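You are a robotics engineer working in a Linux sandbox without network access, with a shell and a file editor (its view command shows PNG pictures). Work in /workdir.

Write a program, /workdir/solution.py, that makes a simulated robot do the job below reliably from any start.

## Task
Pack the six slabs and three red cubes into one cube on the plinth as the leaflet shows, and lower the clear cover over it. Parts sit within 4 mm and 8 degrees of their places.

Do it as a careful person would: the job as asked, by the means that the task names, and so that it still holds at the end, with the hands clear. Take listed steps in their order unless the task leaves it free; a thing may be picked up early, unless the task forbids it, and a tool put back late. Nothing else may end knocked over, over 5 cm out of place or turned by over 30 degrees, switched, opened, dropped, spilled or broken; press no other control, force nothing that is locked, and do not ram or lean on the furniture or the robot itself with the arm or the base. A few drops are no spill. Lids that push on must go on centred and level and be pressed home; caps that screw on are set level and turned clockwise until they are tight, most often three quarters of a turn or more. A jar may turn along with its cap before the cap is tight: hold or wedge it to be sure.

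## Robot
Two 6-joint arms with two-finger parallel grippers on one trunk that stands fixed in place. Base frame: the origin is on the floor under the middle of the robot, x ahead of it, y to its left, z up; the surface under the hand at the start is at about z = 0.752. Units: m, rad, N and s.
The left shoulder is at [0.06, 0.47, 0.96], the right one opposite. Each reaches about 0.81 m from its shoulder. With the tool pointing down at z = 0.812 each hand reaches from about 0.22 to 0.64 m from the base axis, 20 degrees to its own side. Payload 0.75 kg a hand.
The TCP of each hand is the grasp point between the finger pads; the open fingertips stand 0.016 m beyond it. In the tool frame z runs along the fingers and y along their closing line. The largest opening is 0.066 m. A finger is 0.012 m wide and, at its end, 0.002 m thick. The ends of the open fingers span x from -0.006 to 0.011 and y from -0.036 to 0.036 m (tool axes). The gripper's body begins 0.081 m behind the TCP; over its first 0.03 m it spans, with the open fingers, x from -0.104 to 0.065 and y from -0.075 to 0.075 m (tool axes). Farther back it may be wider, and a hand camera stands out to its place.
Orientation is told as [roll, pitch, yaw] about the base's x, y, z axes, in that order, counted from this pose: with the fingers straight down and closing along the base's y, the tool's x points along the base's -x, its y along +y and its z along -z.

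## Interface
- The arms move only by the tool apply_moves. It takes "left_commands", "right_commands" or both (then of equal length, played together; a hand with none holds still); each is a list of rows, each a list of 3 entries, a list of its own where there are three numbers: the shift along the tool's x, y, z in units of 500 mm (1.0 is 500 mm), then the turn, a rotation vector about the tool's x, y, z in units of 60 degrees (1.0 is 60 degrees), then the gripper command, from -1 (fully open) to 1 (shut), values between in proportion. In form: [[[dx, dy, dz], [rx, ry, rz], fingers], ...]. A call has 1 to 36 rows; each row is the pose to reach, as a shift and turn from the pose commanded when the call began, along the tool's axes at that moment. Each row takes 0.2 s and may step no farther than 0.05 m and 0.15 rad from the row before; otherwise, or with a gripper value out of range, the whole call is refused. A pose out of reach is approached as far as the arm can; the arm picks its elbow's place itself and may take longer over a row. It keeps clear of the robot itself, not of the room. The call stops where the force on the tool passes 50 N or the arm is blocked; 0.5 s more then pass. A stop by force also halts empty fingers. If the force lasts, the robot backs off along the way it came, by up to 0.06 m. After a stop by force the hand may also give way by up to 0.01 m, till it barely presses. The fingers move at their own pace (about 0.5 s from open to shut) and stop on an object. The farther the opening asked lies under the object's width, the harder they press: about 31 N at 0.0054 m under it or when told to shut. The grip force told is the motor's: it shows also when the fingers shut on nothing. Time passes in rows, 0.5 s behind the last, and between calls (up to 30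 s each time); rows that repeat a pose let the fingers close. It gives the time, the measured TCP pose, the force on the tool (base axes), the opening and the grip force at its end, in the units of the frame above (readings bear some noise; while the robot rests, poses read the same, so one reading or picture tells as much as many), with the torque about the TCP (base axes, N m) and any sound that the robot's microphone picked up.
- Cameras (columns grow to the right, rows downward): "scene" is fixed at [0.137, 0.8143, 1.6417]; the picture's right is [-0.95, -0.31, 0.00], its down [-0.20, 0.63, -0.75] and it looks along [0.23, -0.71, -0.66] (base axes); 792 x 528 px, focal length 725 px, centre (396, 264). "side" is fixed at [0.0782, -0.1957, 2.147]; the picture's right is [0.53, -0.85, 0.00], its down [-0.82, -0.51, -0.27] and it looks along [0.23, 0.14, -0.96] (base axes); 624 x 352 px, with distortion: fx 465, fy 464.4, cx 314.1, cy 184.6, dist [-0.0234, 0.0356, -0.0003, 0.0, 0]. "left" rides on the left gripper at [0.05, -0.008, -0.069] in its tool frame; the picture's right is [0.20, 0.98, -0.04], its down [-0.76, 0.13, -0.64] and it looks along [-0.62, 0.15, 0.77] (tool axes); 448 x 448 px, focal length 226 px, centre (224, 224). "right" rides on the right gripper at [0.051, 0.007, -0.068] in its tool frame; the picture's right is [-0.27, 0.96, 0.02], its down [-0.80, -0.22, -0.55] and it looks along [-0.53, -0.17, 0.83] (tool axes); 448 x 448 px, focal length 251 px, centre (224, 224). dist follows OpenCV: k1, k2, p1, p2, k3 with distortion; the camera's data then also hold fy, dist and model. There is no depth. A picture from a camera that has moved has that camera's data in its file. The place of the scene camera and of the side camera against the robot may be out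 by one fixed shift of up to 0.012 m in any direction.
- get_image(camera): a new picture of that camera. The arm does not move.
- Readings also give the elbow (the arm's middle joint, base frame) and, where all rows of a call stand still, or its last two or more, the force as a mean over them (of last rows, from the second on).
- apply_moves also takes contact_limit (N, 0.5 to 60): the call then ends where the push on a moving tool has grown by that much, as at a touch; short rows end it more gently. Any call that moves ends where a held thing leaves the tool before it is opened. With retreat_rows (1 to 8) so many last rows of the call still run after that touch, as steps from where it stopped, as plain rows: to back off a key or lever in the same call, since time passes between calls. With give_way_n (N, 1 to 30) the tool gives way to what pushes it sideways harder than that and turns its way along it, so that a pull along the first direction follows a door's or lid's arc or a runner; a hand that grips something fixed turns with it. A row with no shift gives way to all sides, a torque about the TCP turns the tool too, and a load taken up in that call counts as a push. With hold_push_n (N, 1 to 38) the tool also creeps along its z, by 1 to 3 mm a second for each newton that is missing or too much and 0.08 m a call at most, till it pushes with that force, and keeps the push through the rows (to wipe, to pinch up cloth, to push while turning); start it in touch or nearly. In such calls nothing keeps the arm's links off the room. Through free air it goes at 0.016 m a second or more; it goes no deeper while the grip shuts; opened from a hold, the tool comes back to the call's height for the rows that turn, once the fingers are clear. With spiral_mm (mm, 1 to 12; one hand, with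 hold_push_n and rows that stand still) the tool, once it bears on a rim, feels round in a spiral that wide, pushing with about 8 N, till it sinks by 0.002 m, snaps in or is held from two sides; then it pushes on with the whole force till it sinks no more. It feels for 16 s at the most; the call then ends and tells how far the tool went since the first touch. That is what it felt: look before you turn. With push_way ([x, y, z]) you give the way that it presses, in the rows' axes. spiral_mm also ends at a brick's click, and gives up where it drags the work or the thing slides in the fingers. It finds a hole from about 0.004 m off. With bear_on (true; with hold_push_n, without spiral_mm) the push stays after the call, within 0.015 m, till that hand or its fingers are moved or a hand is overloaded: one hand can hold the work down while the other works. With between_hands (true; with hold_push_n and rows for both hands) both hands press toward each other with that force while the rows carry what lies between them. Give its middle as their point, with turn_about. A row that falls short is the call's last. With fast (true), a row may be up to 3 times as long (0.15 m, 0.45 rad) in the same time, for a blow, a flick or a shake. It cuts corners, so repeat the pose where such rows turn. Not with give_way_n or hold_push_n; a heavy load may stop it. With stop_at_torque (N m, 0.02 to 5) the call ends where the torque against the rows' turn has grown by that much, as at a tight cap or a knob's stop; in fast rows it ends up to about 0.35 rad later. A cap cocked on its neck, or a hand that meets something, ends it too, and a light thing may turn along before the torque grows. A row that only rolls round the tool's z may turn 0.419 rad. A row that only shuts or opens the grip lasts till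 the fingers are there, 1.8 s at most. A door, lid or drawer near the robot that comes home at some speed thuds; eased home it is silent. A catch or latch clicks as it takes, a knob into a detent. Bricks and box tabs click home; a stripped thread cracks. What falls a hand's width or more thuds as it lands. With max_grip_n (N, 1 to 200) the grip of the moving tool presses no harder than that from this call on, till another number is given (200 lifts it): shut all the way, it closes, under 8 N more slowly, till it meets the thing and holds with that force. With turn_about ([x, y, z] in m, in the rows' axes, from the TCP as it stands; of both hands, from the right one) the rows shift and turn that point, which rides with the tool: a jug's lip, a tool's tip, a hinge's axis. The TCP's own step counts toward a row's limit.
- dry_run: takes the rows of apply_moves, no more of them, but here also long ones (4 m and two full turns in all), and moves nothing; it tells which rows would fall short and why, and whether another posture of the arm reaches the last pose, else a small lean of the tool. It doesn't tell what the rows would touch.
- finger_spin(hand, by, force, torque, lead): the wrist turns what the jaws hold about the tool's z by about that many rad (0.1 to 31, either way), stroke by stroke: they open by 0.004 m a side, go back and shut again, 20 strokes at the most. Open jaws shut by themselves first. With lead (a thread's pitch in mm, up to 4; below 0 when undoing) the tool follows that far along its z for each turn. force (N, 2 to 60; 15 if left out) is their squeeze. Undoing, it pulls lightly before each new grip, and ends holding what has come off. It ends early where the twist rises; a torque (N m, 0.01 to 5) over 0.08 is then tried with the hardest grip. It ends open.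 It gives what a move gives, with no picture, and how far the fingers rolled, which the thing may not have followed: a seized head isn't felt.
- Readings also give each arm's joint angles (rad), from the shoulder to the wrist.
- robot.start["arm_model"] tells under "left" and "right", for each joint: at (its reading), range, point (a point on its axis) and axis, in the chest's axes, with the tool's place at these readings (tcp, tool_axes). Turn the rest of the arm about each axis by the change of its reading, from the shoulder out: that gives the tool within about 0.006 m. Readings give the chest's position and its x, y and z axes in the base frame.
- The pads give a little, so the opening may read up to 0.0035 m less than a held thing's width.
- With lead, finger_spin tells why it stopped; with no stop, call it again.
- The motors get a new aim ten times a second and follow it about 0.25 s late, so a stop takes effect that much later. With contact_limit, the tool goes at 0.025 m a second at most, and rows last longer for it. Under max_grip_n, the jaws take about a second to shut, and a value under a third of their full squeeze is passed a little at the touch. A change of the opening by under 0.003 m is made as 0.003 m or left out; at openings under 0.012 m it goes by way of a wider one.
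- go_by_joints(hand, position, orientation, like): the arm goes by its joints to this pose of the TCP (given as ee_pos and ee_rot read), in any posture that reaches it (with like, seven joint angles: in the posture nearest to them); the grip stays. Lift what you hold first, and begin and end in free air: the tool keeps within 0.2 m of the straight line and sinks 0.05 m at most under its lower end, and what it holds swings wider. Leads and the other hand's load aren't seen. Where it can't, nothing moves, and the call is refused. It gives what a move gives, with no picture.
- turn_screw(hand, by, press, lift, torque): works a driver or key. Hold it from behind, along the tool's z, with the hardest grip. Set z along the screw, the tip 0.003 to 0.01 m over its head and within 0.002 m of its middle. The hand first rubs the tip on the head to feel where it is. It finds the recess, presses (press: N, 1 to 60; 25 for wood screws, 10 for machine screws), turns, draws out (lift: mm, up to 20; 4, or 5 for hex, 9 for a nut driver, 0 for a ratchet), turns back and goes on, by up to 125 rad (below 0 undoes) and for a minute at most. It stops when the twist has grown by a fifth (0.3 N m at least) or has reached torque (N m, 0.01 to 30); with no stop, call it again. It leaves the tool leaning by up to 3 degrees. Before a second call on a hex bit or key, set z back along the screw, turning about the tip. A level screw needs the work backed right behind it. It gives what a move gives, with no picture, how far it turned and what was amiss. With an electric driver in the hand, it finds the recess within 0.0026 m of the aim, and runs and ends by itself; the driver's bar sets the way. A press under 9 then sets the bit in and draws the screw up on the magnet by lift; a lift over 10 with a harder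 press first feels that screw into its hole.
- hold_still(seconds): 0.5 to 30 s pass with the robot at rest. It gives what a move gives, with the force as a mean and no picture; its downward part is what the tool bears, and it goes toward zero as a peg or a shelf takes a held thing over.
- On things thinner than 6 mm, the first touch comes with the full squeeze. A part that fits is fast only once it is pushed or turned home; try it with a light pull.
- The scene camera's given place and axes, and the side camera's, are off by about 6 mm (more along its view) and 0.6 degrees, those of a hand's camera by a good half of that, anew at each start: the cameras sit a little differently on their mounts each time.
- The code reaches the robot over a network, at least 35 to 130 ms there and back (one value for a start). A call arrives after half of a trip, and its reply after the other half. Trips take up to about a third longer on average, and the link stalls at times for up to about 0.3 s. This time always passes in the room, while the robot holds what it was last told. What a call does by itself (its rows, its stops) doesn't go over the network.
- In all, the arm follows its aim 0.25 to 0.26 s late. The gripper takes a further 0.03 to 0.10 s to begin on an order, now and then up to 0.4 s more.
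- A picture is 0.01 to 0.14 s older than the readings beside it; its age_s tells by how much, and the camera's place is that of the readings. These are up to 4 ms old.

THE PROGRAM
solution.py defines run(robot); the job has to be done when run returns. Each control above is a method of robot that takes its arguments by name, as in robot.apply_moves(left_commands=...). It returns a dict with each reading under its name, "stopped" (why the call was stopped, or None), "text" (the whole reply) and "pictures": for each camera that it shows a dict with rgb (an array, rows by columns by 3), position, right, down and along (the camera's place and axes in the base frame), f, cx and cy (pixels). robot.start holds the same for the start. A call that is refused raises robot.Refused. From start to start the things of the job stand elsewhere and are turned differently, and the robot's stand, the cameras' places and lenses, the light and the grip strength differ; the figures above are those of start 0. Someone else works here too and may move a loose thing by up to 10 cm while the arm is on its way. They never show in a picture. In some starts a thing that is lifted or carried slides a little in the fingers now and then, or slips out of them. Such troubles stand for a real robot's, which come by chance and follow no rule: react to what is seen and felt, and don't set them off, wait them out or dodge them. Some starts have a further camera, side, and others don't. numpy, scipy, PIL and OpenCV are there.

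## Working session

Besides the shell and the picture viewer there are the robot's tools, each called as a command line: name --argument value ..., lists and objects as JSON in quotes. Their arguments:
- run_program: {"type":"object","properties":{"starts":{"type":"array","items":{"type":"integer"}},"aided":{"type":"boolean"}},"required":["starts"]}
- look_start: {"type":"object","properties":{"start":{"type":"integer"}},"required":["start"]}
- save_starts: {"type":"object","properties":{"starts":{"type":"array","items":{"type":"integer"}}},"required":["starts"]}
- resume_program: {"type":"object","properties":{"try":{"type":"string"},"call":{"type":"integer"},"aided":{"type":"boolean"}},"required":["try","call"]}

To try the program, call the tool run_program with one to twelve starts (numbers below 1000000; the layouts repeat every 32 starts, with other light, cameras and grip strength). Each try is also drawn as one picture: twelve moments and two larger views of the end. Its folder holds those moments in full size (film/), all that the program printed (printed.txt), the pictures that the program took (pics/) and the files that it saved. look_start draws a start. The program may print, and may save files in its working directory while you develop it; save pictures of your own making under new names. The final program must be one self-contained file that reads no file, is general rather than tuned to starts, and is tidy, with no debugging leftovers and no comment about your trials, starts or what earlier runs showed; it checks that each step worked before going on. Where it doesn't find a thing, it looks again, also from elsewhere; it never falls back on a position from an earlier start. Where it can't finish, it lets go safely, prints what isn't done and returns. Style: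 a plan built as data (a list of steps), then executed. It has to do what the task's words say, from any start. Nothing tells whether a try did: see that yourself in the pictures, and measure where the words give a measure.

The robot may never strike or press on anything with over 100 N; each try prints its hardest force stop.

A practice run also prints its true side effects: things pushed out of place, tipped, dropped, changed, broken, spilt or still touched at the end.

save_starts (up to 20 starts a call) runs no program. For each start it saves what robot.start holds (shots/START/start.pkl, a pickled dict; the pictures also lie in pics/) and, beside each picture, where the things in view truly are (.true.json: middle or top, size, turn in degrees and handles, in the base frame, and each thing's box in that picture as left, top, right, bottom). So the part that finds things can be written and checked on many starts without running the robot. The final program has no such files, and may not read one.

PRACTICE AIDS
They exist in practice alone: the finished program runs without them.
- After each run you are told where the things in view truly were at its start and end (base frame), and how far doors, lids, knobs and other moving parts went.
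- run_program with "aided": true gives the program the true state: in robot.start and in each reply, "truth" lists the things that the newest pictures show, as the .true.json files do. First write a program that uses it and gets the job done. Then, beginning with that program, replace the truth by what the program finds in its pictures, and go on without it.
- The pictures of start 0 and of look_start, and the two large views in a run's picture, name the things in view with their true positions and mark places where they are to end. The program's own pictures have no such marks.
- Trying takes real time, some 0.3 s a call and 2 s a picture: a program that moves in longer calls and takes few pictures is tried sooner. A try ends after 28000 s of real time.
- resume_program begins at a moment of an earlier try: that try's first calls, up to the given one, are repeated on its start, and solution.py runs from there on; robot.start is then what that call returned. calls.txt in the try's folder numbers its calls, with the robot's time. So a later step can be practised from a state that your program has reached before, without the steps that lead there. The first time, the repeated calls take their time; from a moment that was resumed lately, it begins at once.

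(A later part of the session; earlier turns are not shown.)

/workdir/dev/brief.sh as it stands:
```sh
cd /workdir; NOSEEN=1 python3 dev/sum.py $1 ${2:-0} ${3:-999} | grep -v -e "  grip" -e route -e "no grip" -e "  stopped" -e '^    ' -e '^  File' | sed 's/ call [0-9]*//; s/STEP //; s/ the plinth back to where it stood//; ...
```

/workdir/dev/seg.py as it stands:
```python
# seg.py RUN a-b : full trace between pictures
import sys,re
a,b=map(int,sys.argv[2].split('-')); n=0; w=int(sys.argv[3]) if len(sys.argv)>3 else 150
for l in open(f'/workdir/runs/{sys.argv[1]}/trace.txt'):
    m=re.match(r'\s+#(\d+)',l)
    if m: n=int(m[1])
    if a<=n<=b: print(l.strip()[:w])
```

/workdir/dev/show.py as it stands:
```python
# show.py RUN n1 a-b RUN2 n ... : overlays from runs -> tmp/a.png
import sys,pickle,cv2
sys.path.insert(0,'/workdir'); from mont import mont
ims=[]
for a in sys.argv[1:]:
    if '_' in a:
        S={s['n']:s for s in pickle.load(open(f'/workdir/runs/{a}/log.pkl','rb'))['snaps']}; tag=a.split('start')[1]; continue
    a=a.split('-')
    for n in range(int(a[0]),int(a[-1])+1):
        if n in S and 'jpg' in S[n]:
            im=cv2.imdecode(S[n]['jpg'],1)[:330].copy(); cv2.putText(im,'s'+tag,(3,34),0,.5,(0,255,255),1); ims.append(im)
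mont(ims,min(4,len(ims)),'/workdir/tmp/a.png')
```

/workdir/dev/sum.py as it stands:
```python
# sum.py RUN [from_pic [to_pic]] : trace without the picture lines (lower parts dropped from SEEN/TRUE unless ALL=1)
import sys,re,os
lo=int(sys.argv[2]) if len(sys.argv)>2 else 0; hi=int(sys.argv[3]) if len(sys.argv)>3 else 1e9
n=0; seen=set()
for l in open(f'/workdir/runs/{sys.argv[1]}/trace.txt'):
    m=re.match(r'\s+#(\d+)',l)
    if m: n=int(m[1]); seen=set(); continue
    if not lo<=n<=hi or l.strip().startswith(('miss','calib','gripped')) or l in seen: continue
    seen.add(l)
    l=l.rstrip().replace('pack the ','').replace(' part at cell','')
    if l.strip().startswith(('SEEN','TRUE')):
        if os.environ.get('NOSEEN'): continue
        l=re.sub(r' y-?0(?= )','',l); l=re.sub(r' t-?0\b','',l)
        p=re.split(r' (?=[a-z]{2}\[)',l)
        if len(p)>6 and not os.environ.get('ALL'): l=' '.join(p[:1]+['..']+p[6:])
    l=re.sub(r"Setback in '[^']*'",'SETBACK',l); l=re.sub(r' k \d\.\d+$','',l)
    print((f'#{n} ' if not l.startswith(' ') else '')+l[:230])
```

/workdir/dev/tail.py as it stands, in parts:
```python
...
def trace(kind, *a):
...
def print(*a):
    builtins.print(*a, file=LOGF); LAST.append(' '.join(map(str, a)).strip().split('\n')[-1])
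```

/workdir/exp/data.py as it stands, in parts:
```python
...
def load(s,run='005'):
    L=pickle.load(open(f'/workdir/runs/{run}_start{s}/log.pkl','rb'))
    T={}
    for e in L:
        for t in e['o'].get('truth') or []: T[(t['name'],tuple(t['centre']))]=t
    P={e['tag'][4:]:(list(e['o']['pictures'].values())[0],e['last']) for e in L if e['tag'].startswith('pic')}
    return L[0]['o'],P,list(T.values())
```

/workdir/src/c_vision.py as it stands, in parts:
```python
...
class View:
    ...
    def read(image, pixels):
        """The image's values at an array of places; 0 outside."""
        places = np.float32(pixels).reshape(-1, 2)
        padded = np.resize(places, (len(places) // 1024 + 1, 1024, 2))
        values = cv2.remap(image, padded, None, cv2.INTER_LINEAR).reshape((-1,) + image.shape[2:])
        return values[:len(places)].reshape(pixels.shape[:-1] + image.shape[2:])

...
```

run_program --starts '[32,34,38,39,41,43,44,45,37,40]' --aided true

```text
start 32: the program ran to its end; ended at 980 s after 715 calls; force stops 0; side effects: none; picture: runs/014_start32/film.png
truly, at the start (base frame, m): cube puzzle plinth middle [0.483, -0.007, 0.764], turned -95.0 degrees; cream slab middle [0.491, -0.121, 0.773], turned -77.0 degrees; red cube middle [0.435, 0.195, 0.775], turned 65.0 degrees; red cube middle [0.431, 0.13, 0.775], turned -50.0 degrees; green slab middle [0.608, 0.157, 0.787], turned -92.0 degrees; blue slab middle [0.505, 0.229, 0.787], turned 69.0 degrees; cream slab middle [0.424, -0.233, 0.775], turned 77.0 degrees; green slab middle [0.591, 0.075, 0.787], turned 173.0 degrees; blue slab middle [0.434, 0.257, 0.787], turned 52.0 degrees; red cube middle [0.607, 0.213, 0.775], turned 166.0 degrees; clear cover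 middle [0.519, -0.256, 0.815], turned 85.0 degrees; purple parts board middle [0.485, -0.215, 0.758], turned -92.0 degrees; purple parts board middle [0.515, 0.165, 0.758], turned -101.0 degrees; ell-shaped cube piece middle [0.505, 0.33, 0.763], turned -46.0 degrees; left-screw cube piece middle [0.576, 0.301, 0.771], turned 122.0 degrees; small corner cube piece middle [0.473, 0.406, 0.763], turned -59.0 degrees
truly, at the end (base frame, m): cube puzzle plinth middle [0.458, -0.019, 0.764], turned -90.0 degrees; cream slab middle [0.447, -0.007, 0.834], turned -89.0 degrees; red cube middle [0.435, -0.045, 0.785], turned -179.0 degrees; red cube middle [0.459, -0.02, 0.809], turned -179.0 degrees; green slab middle [0.471, 0.005, 0.797], turned -179.0 degrees; blue slab middle [0.484, -0.031, 0.822], turned -179.0 degrees; cream slab middle [0.471, -0.032, 0.785], turned 90.0 degrees; green slab middle [0.447, -0.044, 0.822], turned -179.0 degrees; blue slab middle [0.435, -0.008, 0.797], turned -179.0 degrees; red cube middle [0.483, 0.006, 0.834], turned 91.0 degrees; clear cover middle [0.461, -0.02, 0.828], turned 1.0 degrees; small corner cube piece middle [0.473, 0.406, 0.763], turned -59.0 degrees; zigzag cube piece middle [0.488, 0.51, 0.763], turned -148.0 degrees; ell-shaped cube piece middle [0.505, 0.33, 0.763], turned -46.0 degrees; cherry puzzle frame middle [0.555, -0.409, 0.789], turned -8.0 degrees; teal small triangle middle [0.471, 0.603, 0.766], turned -82.0 degrees
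done 246 The cube is packed and covered.

start 34: the program ran to its end; ended at 815 s after 609 calls; force stops 0; side effects: none; picture: runs/014_start34/film.png
truly, at the start (base frame, m): cube puzzle plinth middle [0.392, 0.046, 0.769], turned -13.0 degrees; cream slab middle [0.398, -0.078, 0.78], turned 71.0 degrees; red cube middle [0.604, 0.28, 0.78], turned -28.0 degrees; red cube middle [0.389, 0.204, 0.769], turned 23.0 degrees; green slab middle [0.532, 0.211, 0.791], turned 10.0 degrees; blue slab middle [0.454, 0.225, 0.791], turned -22.0 degrees; cream slab middle [0.414, -0.226, 0.78], turned -6.0 degrees; green slab middle [0.602, 0.208, 0.791], turned -127.0 degrees; blue slab middle [0.452, 0.293, 0.791], turned 157.0 degrees; red cube middle [0.427, 0.147, 0.78], turned -172.0 degrees; clear cover middle [0.509, -0.189, 0.817], turned -141.0 degrees; purple parts board middle [0.427, -0.146, 0.763], turned -58.0 degrees; purple parts board middle [0.514, 0.221, 0.763], turned -99.0 degrees; ell-shaped cube piece middle [0.472, 0.389, 0.768], turned -72.0 degrees; left-screw cube piece middle [0.562, 0.352, 0.778], turned 85.0 degrees; cherry puzzle frame middle [0.503, -0.35, 0.795], turned -11.0 degrees
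truly, at the end (base frame, m): cube puzzle plinth middle [0.38, 0.029, 0.769], turned -8.0 degrees; cream slab middle [0.391, 0.016, 0.789], turned -8.0 degrees; red cube middle [0.406, 0.05, 0.836], turned -9.0 degrees; red cube middle [0.381, 0.03, 0.813], turned 79.0 degrees; green slab middle [0.396, 0.051, 0.801], turned 172.0 degrees; blue slab middle [0.359, 0.045, 0.801], turned 172.0 degrees; cream slab middle [0.37, 0.043, 0.836], turned -9.0 degrees; green slab middle [0.366, 0.008, 0.824], turned 171.0 degrees; blue slab middle [0.402, 0.015, 0.824], turned -8.0 degrees; red cube middle [0.354, 0.01, 0.789], turned -8.0 degrees; clear cover middle [0.381, 0.03, 0.831], turned 81.0 degrees; small corner cube piece middle [0.452, 0.472, 0.778], turned -135.0 degrees; code card middle [0.424, -0.506, 0.759], turned -87.0 degrees; ell-shaped cube piece middle [0.472, 0.389, 0.768], turned -72.0 degrees; cherry puzzle frame middle [0.503, -0.35, 0.795], turned -11.0 degrees; upper cherry bar middle [0.502, -0.354, 0.782], turned 34.0 degrees
truly, parts that move: sliding lid of the secret box slides from 0 (shut) to 68 (open) mm: 0 at the start, 0 to 0 on the way, 0 at the end
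done 218 The cube is packed and covered.

start 38: the program ran to its end; ended at 776 s after 577 calls; force stops 0; side effects: none; picture: runs/014_start38/film.png
truly, at the start (base frame, m): 
truly, at the end (base frame, m): 
done 194 The cube is packed and covered.

start 39: the program ran to its end; ended at 892 s after 691 calls; force stops 0; side effects: none; picture: runs/014_start39/film.png
truly, at the start (base frame, m): cube puzzle plinth middle [0.465, 0.023, 0.756], turned -68.0 degrees; cream slab middle [0.431, -0.14, 0.767], turned 7.0 degrees; red cube middle [0.419, 0.286, 0.767], turned 43.0 degrees; red cube middle [0.449, 0.215, 0.767], turned -66.0 degrees; green slab middle [0.597, 0.279, 0.78], turned 56.0 degrees; blue slab middle [0.595, 0.145, 0.78], turned -179.0 degrees; cream slab middle [0.425, -0.221, 0.767], turned -26.0 degrees; green slab middle [0.499, 0.289, 0.78], turned 90.0 degrees; blue slab middle [0.501, 0.228, 0.78], turned -66.0 degrees; red cube middle [0.582, 0.222, 0.767], turned 50.0 degrees; clear cover middle [0.56, -0.157, 0.808], turned -164.0 degrees; purple parts board middle [0.503, 0.228, 0.748], turned -88.0 degrees; ell-shaped cube piece middle [0.464, 0.391, 0.753], turned -46.0 degrees; left-screw cube piece middle [0.55, 0.358, 0.761], turned 67.0 degrees; small corner cube piece middle [0.439, 0.464, 0.752], turned -80.0 degrees; purple parts board middle [0.505, -0.166, 0.748], turned -72.0 degrees
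truly, at the end (base frame, m): cube puzzle plinth middle [0.435, 0.038, 0.756], turned -69.0 degrees; cream slab middle [0.419, 0.046, 0.829], turned 21.0 degrees; red cube middle [0.421, 0.004, 0.777], turned -159.0 degrees; red cube middle [0.435, 0.038, 0.803], turned 111.0 degrees; green slab middle [0.438, 0.066, 0.79], turned -159.0 degrees; blue slab middle [0.464, 0.035, 0.816], turned -159.0 degrees; cream slab middle [0.452, 0.03, 0.777], turned 21.0 degrees; green slab middle [0.433, 0.01, 0.816], turned 21.0 degrees; blue slab middle [0.407, 0.041, 0.79], turned -159.0 degrees; red cube middle [0.45, 0.071, 0.829], turned -69.0 degrees; clear cover middle [0.435, 0.037, 0.823], turned -159.0 degrees; small corner cube piece middle [0.439, 0.464, 0.752], turned -80.0 degrees; ell-shaped cube piece middle [0.464, 0.391, 0.753], turned -46.0 degrees; zigzag cube piece middle [0.448, 0.547, 0.753], turned -98.0 degrees; code card middle [0.471, -0.518, 0.744], turned -82.0 degrees; cherry puzzle frame middle [0.538, -0.358, 0.779], turned -7.0 degrees
done 243 The cube is packed and covered.

start 41: the program ran to its end; ended at 899 s after 653 calls; force stops 0; side effects: none; picture: runs/014_start41/film.png
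truly, at the start (base frame, m): cube puzzle plinth middle [0.492, -0.04, 0.768], turned -86.0 degrees; cream slab middle [0.505, -0.188, 0.779], turned -179.0 degrees; red cube middle [0.462, 0.203, 0.779], turned -68.0 degrees; red cube middle [0.43, 0.176, 0.779], turned 99.0 degrees; green slab middle [0.566, 0.185, 0.791], turned 3.0 degrees; blue slab middle [0.512, 0.209, 0.791], turned -16.0 degrees; cream slab middle [0.428, -0.304, 0.779], turned 166.0 degrees; green slab middle [0.519, 0.144, 0.791], turned -15.0 degrees; blue slab middle [0.585, 0.13, 0.791], turned -158.0 degrees; red cube middle [0.508, 0.104, 0.779], turned 84.0 degrees; clear cover middle [0.524, -0.282, 0.816], turned -116.0 degrees; yellow square middle [0.458, 0.66, 0.761], turned -52.0 degrees; purple small triangle middle [0.463, 0.736, 0.761], turned -12.0 degrees; teal small triangle middle [0.454, 0.585, 0.761], turned -82.0 degrees; purple parts board middle [0.499, -0.236, 0.762], turned -89.0 degrees; blue large triangle middle [0.569, 0.743, 0.761], turned -89.0 degrees
truly, at the end (base frame, m): cube puzzle plinth middle [0.479, -0.026, 0.768], turned -101.0 degrees; cream slab middle [0.489, -0.04, 0.787], turned -11.0 degrees; red cube middle [0.48, -0.027, 0.81], turned 79.0 degrees; red cube middle [0.453, -0.045, 0.787], turned -101.0 degrees; green slab middle [0.464, -0.048, 0.822], turned -11.0 degrees; blue slab middle [0.459, -0.011, 0.799], turned 169.0 degrees; cream slab middle [0.471, -0.014, 0.833], turned -11.0 degrees; green slab middle [0.495, -0.007, 0.799], turned -11.0 degrees; blue slab middle [0.5, -0.043, 0.822], turned 169.0 degrees; red cube middle [0.507, -0.009, 0.833], turned 79.0 degrees; clear cover middle [0.48, -0.027, 0.828], turned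 79.0 degrees; small corner cube piece middle [0.445, 0.394, 0.767], turned -54.0 degrees; zigzag cube piece middle [0.459, 0.485, 0.766], turned 86.0 degrees; ell-shaped cube piece middle [0.475, 0.31, 0.766], turned -111.0 degrees; cherry puzzle frame middle [0.537, -0.426, 0.793], turned -8.0 degrees; upper cherry bar middle [0.536, -0.43, 0.782], turned 37.0 degrees
done 229 The cube is packed and covered.

start 43: the program ran to its end; ended at 925 s after 674 calls; force stops 0; side effects: none; picture: runs/014_start43/film.png
truly, at the start (base frame, m): cube puzzle plinth middle [0.506, 0.101, 0.765], turned -178.0 degrees; cream slab middle [0.494, -0.01, 0.775], turned -13.0 degrees; red cube middle [0.548, 0.328, 0.775], turned -160.0 degrees; red cube middle [0.416, 0.39, 0.765], turned 28.0 degrees; green slab middle [0.501, 0.316, 0.787], turned 151.0 degrees; blue slab middle [0.596, 0.242, 0.787], turned 146.0 degrees; cream slab middle [0.404, -0.141, 0.775], turned 11.0 degrees; green slab middle [0.438, 0.306, 0.787], turned -106.0 degrees; blue slab middle [0.587, 0.298, 0.787], turned -25.0 degrees; red cube middle [0.501, 0.222, 0.775], turned 113.0 degrees; clear cover middle [0.548, -0.122, 0.812], turned 164.0 degrees; purple parts board middle [0.513, -0.098, 0.758], turned -107.0 degrees; purple parts board middle [0.514, 0.288, 0.758], turned -103.0 degrees; cherry puzzle frame middle [0.547, -0.276, 0.788], turned -7.0 degrees; upper cherry bar middle [0.546, -0.28, 0.777], turned 38.0 degrees; lower cherry bar middle [0.546, -0.281, 0.777], turned -52.0 degrees
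truly, at the end (base frame, m): cube puzzle plinth middle [0.47, 0.095, 0.765], turned -156.0 degrees; cream slab middle [0.456, 0.101, 0.83], turned -66.0 degrees; red cube middle [0.483, 0.126, 0.83], turned 24.0 degrees; red cube middle [0.471, 0.095, 0.807], turned -156.0 degrees; green slab middle [0.472, 0.121, 0.796], turned -156.0 degrees; blue slab middle [0.497, 0.094, 0.819], turned -156.0 degrees; cream slab middle [0.486, 0.089, 0.784], turned 24.0 degrees; green slab middle [0.47, 0.07, 0.819], turned -156.0 degrees; blue slab middle [0.445, 0.096, 0.796], turned 24.0 degrees; red cube middle [0.46, 0.065, 0.784], turned -66.0 degrees; clear cover middle [0.472, 0.095, 0.825], turned -156.0 degrees; ell-shaped cube piece middle [0.469, 0.465, 0.764], turned -85.0 degrees; small corner cube piece middle [0.437, 0.546, 0.764], turned -73.0 degrees; code card middle [0.48, -0.437, 0.754], turned -82.0 degrees; timer dial middle [0.485, -0.587, 0.801], turned to 0.0 degrees (shut 0.0, open 355.0); timer middle [0.485, -0.587, 0.77], turned -105.0 degrees
truly, parts that move: timer dial turns from 0 (shut) to 355 (open) degrees: 0 at the start, 0 to 0 on the way, 0 at the end
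done 228 The cube is packed and covered.

start 44: the program ran to its end; ended at 1058 s after 800 calls; force stops 0; side effects: none; picture: runs/014_start44/film.png
truly, at the start (base frame, m): cube puzzle plinth middle [0.404, -0.031, 0.754], turned 2.0 degrees; cream slab middle [0.398, -0.191, 0.765], turned 161.0 degrees; red cube middle [0.427, 0.197, 0.765], turned 37.0 degrees; red cube middle [0.436, 0.14, 0.765], turned -80.0 degrees; green slab middle [0.6, 0.206, 0.776], turned -66.0 degrees; blue slab middle [0.509, 0.212, 0.776], turned 17.0 degrees; cream slab middle [0.367, -0.259, 0.765], turned -121.0 degrees; green slab middle [0.576, 0.137, 0.776], turned -160.0 degrees; blue slab middle [0.488, 0.131, 0.776], turned 83.0 degrees; red cube middle [0.476, 0.092, 0.765], turned 93.0 degrees; clear cover middle [0.517, -0.188, 0.801], turned 152.0 degrees; purple parts board middle [0.46, -0.226, 0.748], turned -104.0 degrees; purple parts board middle [0.493, 0.16, 0.748], turned -105.0 degrees; ell-shaped cube piece middle [0.454, 0.325, 0.753], turned -118.0 degrees; left-screw cube piece middle [0.529, 0.286, 0.762], turned 57.0 degrees; small corner cube piece middle [0.431, 0.409, 0.764], turned 129.0 degrees
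truly, at the end (base frame, m): cube puzzle plinth middle [0.386, 0.001, 0.754], turned -18.0 degrees; cream slab middle [0.394, -0.014, 0.773], turned 72.0 degrees; red cube middle [0.415, 0.014, 0.818], turned 162.0 degrees; red cube middle [0.386, -0.001, 0.795], turned 72.0 degrees; green slab middle [0.404, 0.018, 0.784], turned 162.0 degrees; blue slab middle [0.404, -0.019, 0.807], turned 162.0 degrees; cream slab middle [0.379, 0.013, 0.818], turned 162.0 degrees; green slab middle [0.369, -0.019, 0.807], turned 162.0 degrees; blue slab middle [0.369, 0.018, 0.784], turned 162.0 degrees; red cube middle [0.358, -0.015, 0.773], turned 162.0 degrees; clear cover middle [0.386, 0.001, 0.813], turned -18.0 degrees; cherry puzzle frame middle [0.471, -0.424, 0.778], turned -12.0 degrees; small corner cube piece middle [0.431, 0.409, 0.764], turned 129.0 degrees; upper cherry bar middle [0.47, -0.428, 0.767], turned 33.0 degrees; lower cherry bar middle [0.47, -0.428, 0.767], turned -57.0 degrees; zigzag cube piece middle [0.449, 0.495, 0.753], turned -82.0 degrees
done 276 The cube is packed and covered.

start 45: the program ran to its end; ended at 1033 s after 731 calls; force stops 0; side effects: none; picture: runs/014_start45/film.png
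truly, at the start (base frame, m): cube puzzle plinth middle [0.498, -0.055, 0.753], turned 97.0 degrees; cream slab middle [0.432, -0.234, 0.764], turned 40.0 degrees; red cube middle [0.388, 0.117, 0.764], turned 103.0 degrees; red cube middle [0.386, 0.066, 0.764], turned 90.0 degrees; green slab middle [0.56, 0.229, 0.771], turned 158.0 degrees; blue slab middle [0.392, 0.21, 0.776], turned 76.0 degrees; cream slab middle [0.465, -0.305, 0.764], turned -3.0 degrees; green slab middle [0.502, 0.126, 0.776], turned -77.0 degrees; blue slab middle [0.437, 0.168, 0.776], turned -40.0 degrees; red cube middle [0.462, 0.061, 0.764], turned 61.0 degrees; clear cover middle [0.576, -0.228, 0.801], turned -54.0 degrees; purple parts board middle [0.503, -0.245, 0.747], turned -77.0 degrees; purple parts board middle [0.45, 0.142, 0.747], turned -81.0 degrees; cherry puzzle frame middle [0.573, -0.417, 0.779], turned -1.0 degrees; upper cherry bar middle [0.573, -0.421, 0.767], turned 44.0 degrees; lower cherry bar middle [0.573, -0.421, 0.767], turned -46.0 degrees
truly, at the end (base frame, m): 
done 243 The cube is packed and covered.

start 37: the program ran to its end; ended at 951 s after 707 calls; force stops 0; side effects: none; picture: runs/014_start37/film.png
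truly, at the start (base frame, m): cube puzzle plinth middle [0.491, -0.054, 0.755], turned -13.0 degrees; cream slab middle [0.387, -0.199, 0.766], turned 81.0 degrees; red cube middle [0.387, 0.15, 0.766], turned -161.0 degrees; red cube middle [0.369, 0.097, 0.766], turned -58.0 degrees; green slab middle [0.553, 0.113, 0.777], turned 53.0 degrees; blue slab middle [0.455, 0.183, 0.777], turned -67.0 degrees; cream slab middle [0.387, -0.29, 0.766], turned 117.0 degrees; green slab middle [0.524, 0.042, 0.777], turned -24.0 degrees; blue slab middle [0.451, 0.123, 0.777], turned 5.0 degrees; red cube middle [0.452, 0.064, 0.766], turned 131.0 degrees; clear cover middle [0.511, -0.191, 0.803], turned 124.0 degrees; purple parts board middle [0.468, 0.116, 0.749], turned -101.0 degrees; purple parts board middle [0.464, -0.239, 0.749], turned -91.0 degrees; ell-shaped cube piece middle [0.42, 0.288, 0.763], turned -98.0 degrees; left-screw cube piece middle [0.492, 0.269, 0.762], turned 161.0 degrees; cherry puzzle frame middle [0.515, -0.445, 0.779], turned -5.0 degrees
truly, at the end (base frame, m): cube puzzle plinth middle [0.465, -0.049, 0.755], turned -12.0 degrees; cream slab middle [0.474, -0.063, 0.774], turned 78.0 degrees; red cube middle [0.492, -0.031, 0.819], turned -12.0 degrees; green slab middle [0.481, -0.029, 0.785], turned -12.0 degrees; blue slab middle [0.446, -0.033, 0.785], turned -12.0 degrees; cream slab middle [0.457, -0.036, 0.819], turned -102.0 degrees; green slab middle [0.45, -0.069, 0.808], turned 168.0 degrees; blue slab middle [0.486, -0.065, 0.808], turned 168.0 degrees; red cube middle [0.439, -0.067, 0.774], turned -12.0 degrees; clear cover middle [0.466, -0.05, 0.814], turned -12.0 degrees; zigzag cube piece middle [0.392,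 0.443, 0.754], turned -45.0 degrees; small corner cube piece middle [0.38, 0.378, 0.753], turned -103.0 degrees; teal small triangle middle [0.369, 0.558, 0.748], turned -78.0 degrees; tee-shaped cube piece middle [0.471, 0.472, 0.754], turned -34.0 degrees; ell-shaped cube piece middle [0.42, 0.288, 0.763], turned -98.0 degrees; cherry puzzle frame middle [0.515, -0.445, 0.779], turned -5.0 degrees
done 242 The cube is packed and covered.

start 40: the program ran to its end; ended at 880 s after 681 calls; force stops 0; side effects: none; picture: runs/014_start40/film.png
truly, at the start (base frame, m): cube puzzle plinth middle [0.531, -0.034, 0.753], turned -3.0 degrees; cream slab middle [0.556, -0.189, 0.764], turned -99.0 degrees; red cube middle [0.44, 0.201, 0.764], turned -89.0 degrees; red cube middle [0.438, 0.101, 0.764], turned 50.0 degrees; green slab middle [0.59, 0.199, 0.776], turned -14.0 degrees; blue slab middle [0.417, 0.221, 0.764], turned -18.0 degrees; cream slab middle [0.441, -0.208, 0.764], turned 10.0 degrees; green slab middle [0.556, 0.067, 0.776], turned 143.0 degrees; blue slab middle [0.522, 0.169, 0.776], turned -8.0 degrees; red cube middle [0.489, 0.107, 0.764], turned 27.0 degrees; clear cover middle [0.525, -0.289, 0.8], turned -41.0 degrees; ell-shaped cube piece middle [0.465, 0.297, 0.752], turned -51.0 degrees; purple parts board middle [0.529, 0.15, 0.748], turned -99.0 degrees; small corner cube piece middle [0.463, 0.38, 0.752], turned -102.0 degrees; left-screw cube piece middle [0.559, 0.288, 0.762], turned 125.0 degrees; purple parts board middle [0.51, -0.225, 0.748], turned -113.0 degrees
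truly, at the end (base frame, m): 
done 237 The cube is packed and covered.
```

```bash
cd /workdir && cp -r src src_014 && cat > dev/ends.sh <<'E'
# ends.sh PREFIX : per run the setbacks and the last true state
cd /workdir; for r in runs/$1_start*; do echo "$(basename $r) $(grep TRUE $r/trace.txt | tail -1 | python3 -c "
import re,sys,math
l=sys.stdin.read(); m=re.findall(r'([a-z]{2})\[(\S+) (\S+) (\S+)\] y(\S+) t(\S+)',l)
print(len(m),'worst part %.1f'%max(math.hypot(*map(float,a[1:4])) for a in m if a[0]!='co'),'cover',['%.1f'%math.hypot(*map(float,a[1:4])) for a in m if a[0]=='co'],'yaw',max(abs(int(a[4])) for a in m))") $(python3 dev/sum.py $(basename $r) | grep -e SETBACK -e 'Not done' | sed 's/SETBACK: //' | cut -c1-48 | tr '\n' ';')"; done
E
bash dev/ends.sh 014; for s in 43 44; do bash dev/brief.sh 014_start$s 150; done
```

```text
014_start32 10 worst part 2.2 cover ['3.2'] yaw 1 #174 stopped in row 7 (right hand): the held thi;#186 stopped in row 5 (right hand): the held thi;#202 stopped in row 6 (right hand): the held thi;
014_start34 10 worst part 1.6 cover ['1.5'] yaw 3 #55 the part caught on something;
014_start37 10 worst part 1.1 cover ['1.5'] yaw 0 #33 the cream thing is no longer where it was;#163 the work has moved;
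014_start38 10 worst part 1.6 cover ['1.6'] yaw 0 
014_start39 10 worst part 1.1 cover ['1.0'] yaw 0 #115 the work is not where it was;
014_start40 10 worst part 1.6 cover ['0.2'] yaw 1 
014_start41 10 worst part 1.9 cover ['1.4'] yaw 0 #164 the cover caught on something;
014_start43 10 worst part 1.8 cover ['2.0'] yaw 0 
014_start44 10 worst part 2.3 cover ['0.2'] yaw 0 #72 the part caught on something;#200 stopped in row 6 (right hand): the held thi;
014_start45 10 worst part 1.8 cover ['1.4'] yaw 0 #122 the work is not where it was;
#159 square; shove right blue [-0.2 4.7 -0. ];#164 square; shove right cream [ 2.1 0.1 -0. ];#168 lower;#201 push; shove right cover [36. 48. 0.];#205 push; shove right cover [58. 15.3 0. ];#212 push; shove right cover [58.2 14.6 0. ];#216 centre the cover;#228 The cube is packed and covered.;

#157 green (001);#170 blue (201);#185 red (222);#197 lower;#200 SETBACK: stopped in row 6 (right hand): the held thing left;#200 lower;#234 push; shove right cover [ 36. -30. 0.];#238 push; shove right cover [ 18. -24. 0.];#244 push; shove left cover [ 12. -24. 0.];#248 push; shove left cover [ 12. -24. 0.];#252 push; shove left cover [ 18. -18. 0.];#256 centre the cover;#266 centre the cover;#276 The cube is packed and covered.;
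```

```bash
cd /workdir/dev && cat > t_yaw.py <<'E'
import pickle,sys
for run in sys.argv[1:]:
    L=pickle.load(open(f'/workdir/runs/{run}/log.pkl','rb')); last=None; out=[]; B={}
    for s in L['snaps']:
        for t in s['truth'] or []:
            if 'plinth' in t['name']:
                v=(t['centre'][0]*1e3,t['centre'][1]*1e3,t['yaw'])
                if last is None or max(abs(a-b) for a,b in zip(v,last))>2.5: out.append('#%d %.0f,%.0f y%.0f'%(s['n'],*v)); last=v
            if 'parts board' in t['name']: B.setdefault(t['centre'][1]>.05,[]).append('%.0f,%.0f y%.0f'%(t['centre'][0]*1e3,t['centre'][1]*1e3,t['yaw']))
    print(run[4:],' | '.join(out),'BOARDS',[(b[0],b[-1]) for b in B.values() if b[0]!=b[-1]])
E
python3 t_yaw.py 014_start{43,44,41,32,45}; cd ..; python3 dev/sum.py 014_start44 234 252 | grep -e route -e shove -e stopped | cut -c1-90;  python3 dev/sum.py 014_start32 235 | sed 's/\.\. cr.*co\[/co[/' | cut -c1-100
```

```text
start43 #1 506,101 y-178 | #21 345,25 y-176 | #69 346,22 y-177 | #203 377,66 y-177 | #210 420,76 y-156 | #214 470,94 y-156 BOARDS []
start44 #1 404,-31 y2 | #19 357,9 y-4 | #37 347,18 y-7 | #98 351,16 y-6 | #141 355,13 y-6 | #236 375,12 y-14 | #242 380,12 y-17 | #246 379,8 y-15 | #250 376,1 y-12 | #254 386,1 y-18 BOARDS []
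start41 #1 492,-40 y-86 | #19 340,4 y-88 | #20 336,5 y-87 | #65 336,2 y-87 | #84 341,-1 y-86 | #206 388,-10 y-84 | #211 439,-7 y-92 | #215 464,-8 y-101 | #219 479,-26 y-101 BOARDS []
start32 #1 483,-7 y-95 | #23 351,27 y-94 | #48 354,26 y-93 | #78 356,23 y-93 | #80 355,15 y-94 | #82 355,8 y-94 | #85 357,3 y-95 | #87 358,-3 y-95 | #100 360,-6 y-95 | #103 364,-10 y-95 | #105 367,-11 y-95 | #240 424,-17 y-95 | #244 458,-19 y-90 BOARDS []
start45 #7 498,-55 y97 | #19 307,-15 y96 | #84 310,-18 y97 | #213 312,-32 y97 | #217 363,-33 y98 | #222 409,-26 y88 | #226 459,-35 y88 | #231 476,-49 y88 BOARDS []
  route [359.5 9.9] [395.5 -20.1] [395.5 -20.1]
   shove right cover [ 36. -30.   0.] [ 42.   -4.7 -90.6] -16.06422248381831
  route [380.3 7.9] [398.3 -16.1] [398.3 -16.1]
   shove right cover [ 18. -24.   0.] [ 33.1  -8.5 -94. ] -13.75588885223489
  route [385.4 6.8] [397.4 -17.2] [397.4 -17.2]
   shove left cover [ 12. -24.   0.] [-10.5 -32.6 -94. ] -12.9585426345434
  route [384.1 4.2] [396.1 -19.8] [396.1 -19.8]
   shove left cover [ 12. -24.   0.] [ -9.3 -32.9 -94. ] -12.279559909697378
  route [381.5 -1.5] [399.5 -19.5] [399.5 -19.5]
   shove left cover [ 18. -18.   0.] [ 33.3  -7.6 -94. ] -15.534627113698251
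  SEEN [364.6 -12.7] co[-0.2 -0.5 0.4]
  TRUE [367.0 -12.0] co[0.1 -1.0 0.0]
#236 STEP push the plinth back to where it stood call 676
  route [364.6 -12.7] [460.6 -12.7] [460.6 -12.7]
   shove right cover [60.  0.  0.] [ 42.1  -3.5 -90.6] -19.253834186036553
  SEEN [421.8 -16.7] co[2.4 -0.2 0.2] t1
  TRUE [424.0 -17.0] co[3.1 -0.7 0.1]
#242 STEP push the plinth back to where it stood call 697
  route [421.8 -16.7] [463.8 -10.7] [463.8 -10.7]
   shove right cover [42.  6.  0.] [ 34.1  -3.  -94. ] -17.70949408393315
  SEEN [456.1 -19.1] co[2.0 0.3 -0.3] t2
  TRUE [458.0 -19.0] co[3.0 -1.0 0.1] y1
#246 The cube is packed and covered.
```

```bash
cd /workdir; python3 dev/sum.py 014_start43 201 212 | grep -e route -e shove -e stopped | cut -c1-70; python3 dev/seg.py 014_start32 73-88 100 | grep -e miss -e grip | cut -c1-90;  python3 dev/seg.py 014_start34 50-55 100 | grep -e miss -e grip -e STEP| cut -c1-90; python3 dev/seg.py 014_start44 66-72 100 | grep -e miss -e grip -e STEP| cut -c1-90
```

```text
  route [352.0 16.8] [388.0 64.8] [496.0 94.8]
   shove right cover [36. 48.  0.] [ 17.5  19.  -96.6] -19.15217260324
   stopped stopped in row 3 (right hand): the held thing left the tool
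  route [383.1 62.4] [497.1 92.4] [497.1 92.4]
   shove right cover [58.  15.3  0. ] [ 42.2   1.7 -90.6] -18.61696790
  route [426.7 70.9] [498.7 88.9] [498.7 88.9]
   shove right cover [58.2 14.6  0. ] [ 38.8  16.7 -90.6] -18.05091045
miss [-1.9 -0.5 0.5] [0.0 0.2 -0.6] held [-0.9 -0.7 24.7] [17.3 0.2]
miss [1.1 -0.7 0.7] [-0.3 -0.5 -0.5] held [-0.8 -0.7 24.6] [17.3 0.1]
miss [1.5 -0.7 0.7] [-0.5 -0.5 -0.6] held [-0.9 -0.8 24.5] [17.5 0.0]
miss [-0.3 -0.5 0.5] [-0.0 -0.0 -0.6] held [-0.9 -0.7 24.5] [17.4 -0.0]
miss [-1.2 -5.4 -1.9] [-5.2 0.4 -0.2] held [-2.4 -0.8 22.1] [22.3 -0.1]
miss [-1.5 -5.3 -2.3] [-5.3 0.5 -0.5] held [-2.3 -0.8 21.6] [22.6 -0.2]
miss [-1.4 -5.1 -2.6] [-5.1 0.6 -0.5] held [-2.2 -0.8 21.2] [22.7 -0.3]
miss [-1.4 -4.9 -3.8] [-4.1 1.3 -0.6] held [-1.9 -0.8 20.7] [22.7 -0.4]
miss [-1.3 -4.2 -4.9] [-3.9 1.8 -0.7] held [-1.3 -0.6 19.7] [22.7 -0.3]
miss [-0.9 -3.3 1.8] [-2.5 2.1 -0.7] held [-3.9 -0.3 26.4] [22.0 -0.5]
miss [0.3 -3.8 1.9] [-1.7 -0.2 -0.1] held [-4.4 -0.5 26.0] [23.4 -0.8]
miss [0.1 -3.6 1.5] [-1.8 0.0 0.0] held [-4.3 -0.6 25.8] [23.5 -0.8]
miss [0.2 -3.7 0.4] [-1.1 0.5 -0.2] held [-4.1 -0.6 25.7] [23.5 -0.8]
miss [0.1 -3.4 0.3] [-1.2 0.9 0.1] held [-4.0 -0.6 25.6] [23.5 -0.8]
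miss [-0.0 -3.4 -0.9] [-0.3 1.4 0.0] held [-3.8 -0.6 25.4] [23.5 -0.8]
miss [-0.4 -3.2 -1.1] [0.1 1.6 0.2] held [-3.9 -0.6 25.5] [23.4 -0.8]
miss [4.3 -0.8 -4.5] [0.8 -3.7 1.5] held [3.1 -0.6 11.4] [12.6 -1.1]
miss [4.8 -0.9 -2.4] [1.0 -4.2 1.1] held [2.3 -0.7 12.4] [13.0 -1.3]
miss [5.7 -1.2 -1.4] [1.7 -5.2 1.2] held [1.7 -0.9 13.2] [14.4 -1.6]
miss [0.7 -2.5 -5.9] [2.7 3.3 1.3] held [4.5 -1.7 9.8] [10.5 -3.4]
miss [0.4 -2.1 -6.6] [3.6 4.1 1.7] held [4.8 -2.0 9.6] [9.9 -3.8]
miss [1.6 -1.1 -5.6] [4.4 2.5 2.3] held [4.2 -1.1 10.0] [12.0 -4.3]
STEP pack the red part at cell (0, 0, 0) call 173 k 0.985
miss [3.1 2.3 -3.0] [-0.3 -6.0 0.2] held [3.6 -0.6 12.6] [5.3 -0.1]
miss [3.1 2.3 -3.0] [-0.2 -6.0 0.1] held [3.6 -0.6 12.6] [5.3 -0.1]
miss [3.1 2.4 -3.0] [-0.1 -6.1 0.2] held [3.6 -0.6 12.7] [5.3 -0.1]
miss [3.1 2.6 -2.8] [0.2 -5.8 -0.0] held [3.5 -0.6 12.8] [4.7 -0.1]
miss [1.9 -1.4 -4.5] [-0.6 -1.9 0.1] held [3.6 -0.6 11.8] [6.6 -0.1]
miss [2.4 -1.3 -4.7] [-0.7 -3.2 0.1] held [3.3 -0.4 11.7] [8.1 -0.2]
miss [2.5 -1.3 -4.9] [-0.7 -3.6 0.0] held [3.3 -0.4 11.4] [8.5 -0.2]
STEP pack the red part at cell (0, 0, 0) call 224 k 0.947
```

```bash
cd /workdir; python3 dev/seg.py 014_start39 110-115 135 | sed 's/bo[0-9/]*//g'; echo; python3 dev/seg.py 014_start45 117-122 135 | sed 's/bo[0-9/]*//g'; echo;  python3 dev/seg.py 014_start37 161-163 135 | sed 's/bo[0-9/]*//g'; OPENBLAS_NUM_THREADS=1 python3 dev/show.py 014_start39 115 014_start45 122 014_start37 163
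```

```text
#110 c336 l k13 bl10/9 bl2/8 gr9/9 pl5/9 co9/9 cr4/9 cr5/9 re8/9 re4/9  
#111 c338 l k13 bl6/9 gr10/9 pl4/9 co1/9 cr4/9 cr5/9 re9/9 re3/9 
SEEN [353.3 10.1] cr[0.4 -0.3 0.9] y-0 t0 re[0.6 -0.1 0.5] y0 t0 re[2.3 -0.9 0.6] y0 t0 gr[0.6 -0.4 0.5] y-0 t0 bl[0.5 -0.4 0.2] y0 t0
TRUE [359.0 12.0] cr[0.6 -0.2 -0.5] y0 t0 re[0.9 -0.5 -0.5] y0 t0 re[1.9 -0.7 -0.3] y0 t0 gr[0.9 -1.0 -0.4] y0 t0 bl[0.3 -1.0 -0.4] y0 
STEP pack the cream part at cell (0, 1, 2) call 338 k 1.076
grip right cream [425.0 -142.7 763.8] lean 10 -10 w [51.2 65.2] cost 0.4
#112 c342 r k13 gr5/9 gr10/9 pl3/9 co2/7 cr10/9 cr6/9 re10/9 re10/8  
#113 c345 r k13 gr5/9 gr10/9 pl3/9 co1/7 cr10/0 cr6/9 re8/9 re10/9   | gr5/9 gr10/9 pl3/9 co1/7 cr6/9 re8/9 re10/9  
#114 c346 r k13 gr5/9 gr10/9 pl3/9 co1/7 cr10/0 cr6/9 re8/9 re10/9   | gr5/9 gr10/9 pl3/9 co1/7 cr6/9 re8/9 re10/9  
#115 c347 r k13 gr5/9 gr10/9 pl3/9 co1/7 cr10/0 cr6/9 re8/9 re10/9   | gr5/9 gr10/9 pl3/9 co1/7 cr6/9 re8/9 re10/9  
Setback in 'pack the cream part at cell (0, 1, 2)': the work is not where it was
STEP pack the cream part at cell (0, 1, 2) call 347 k 1.076

#117 c357 l k13 gr2/8 gr3/9 pl2/9 cr8/9 
miss [0.2 1.2 -0.1] [2.1 -0.2 0.2] held [11.8 -0.5 21.0] [-7.8 0.9]
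#118 c359 l k13 gr2/9 gr3/9 pl1/7 cr8/9 
miss [0.3 2.1 0.1] [2.9 -0.2 0.4] held [11.6 -0.4 21.1] [-6.9 0.9]
#119 c361 l k13 gr2/9 gr3/9 pl1/9 cr8/9 
miss [0.3 2.3 0.2] [3.1 -0.2 0.4] held [11.5 -0.4 21.1] [-6.6 0.9]
#120 c363 l k13 gr2/3 gr3/9 pl2/4 cr8/1  | gr3/9  | AGAIN plinth 0.86/0.00>0.00/0
#121 c364 l k13 gr1/4 gr3/9 pl2/4 cr8/1  | gr3/9  | AGAIN plinth 0.88/0.00>0.00/0
#122 c365 l k13 gr2/5 gr3/9 pl1/9 cr8/4  | gr3/9 pl2/5  | gr3/9  | AGAIN plinth 0.88/0.00>0.00/0
Setback in 'pack the green part at cell (0, 0, 1)': the work is not where it was
STEP pack the green part at cell (0, 0, 1) call 365 k 0.971

#161 c475 l k13 bl8/6 gr1/9 gr7/9 pl2/9 co2/7 cr8/9 re10/9   | AGAIN blue 0.88/0.61>0.73/5
miss [3.1 -0.9 3.8] [-1.5 -5.1 0.5] held [17.9 -0.6 36.3] [-23.0 -0.2]
#162 c477 l k13 bl8/5 gr1/9 gr6/9 pl2/9 co3/7 cr7/9 re9/9   | AGAIN blue 0.86/0.59>0.76/4
miss [-13.7 5.2 -0.1] [5.2 19.5 0.7] held [12.4 -0.9 37.8] [1.3 0.3]
#163 c479 l k13 bl8/7 gr7/9 pl4/9 cr6/9 re10/9  
miss [16.3 -27.1 1.9] [0.2 0.5 0.1] held [12.1 -0.9 37.8] [1.9 0.4]
Setback in 'pack the blue part at cell (2, 0, 1)': the work has moved
STEP pack the blue part at cell (2, 0, 1) call 479 k 0.948
```

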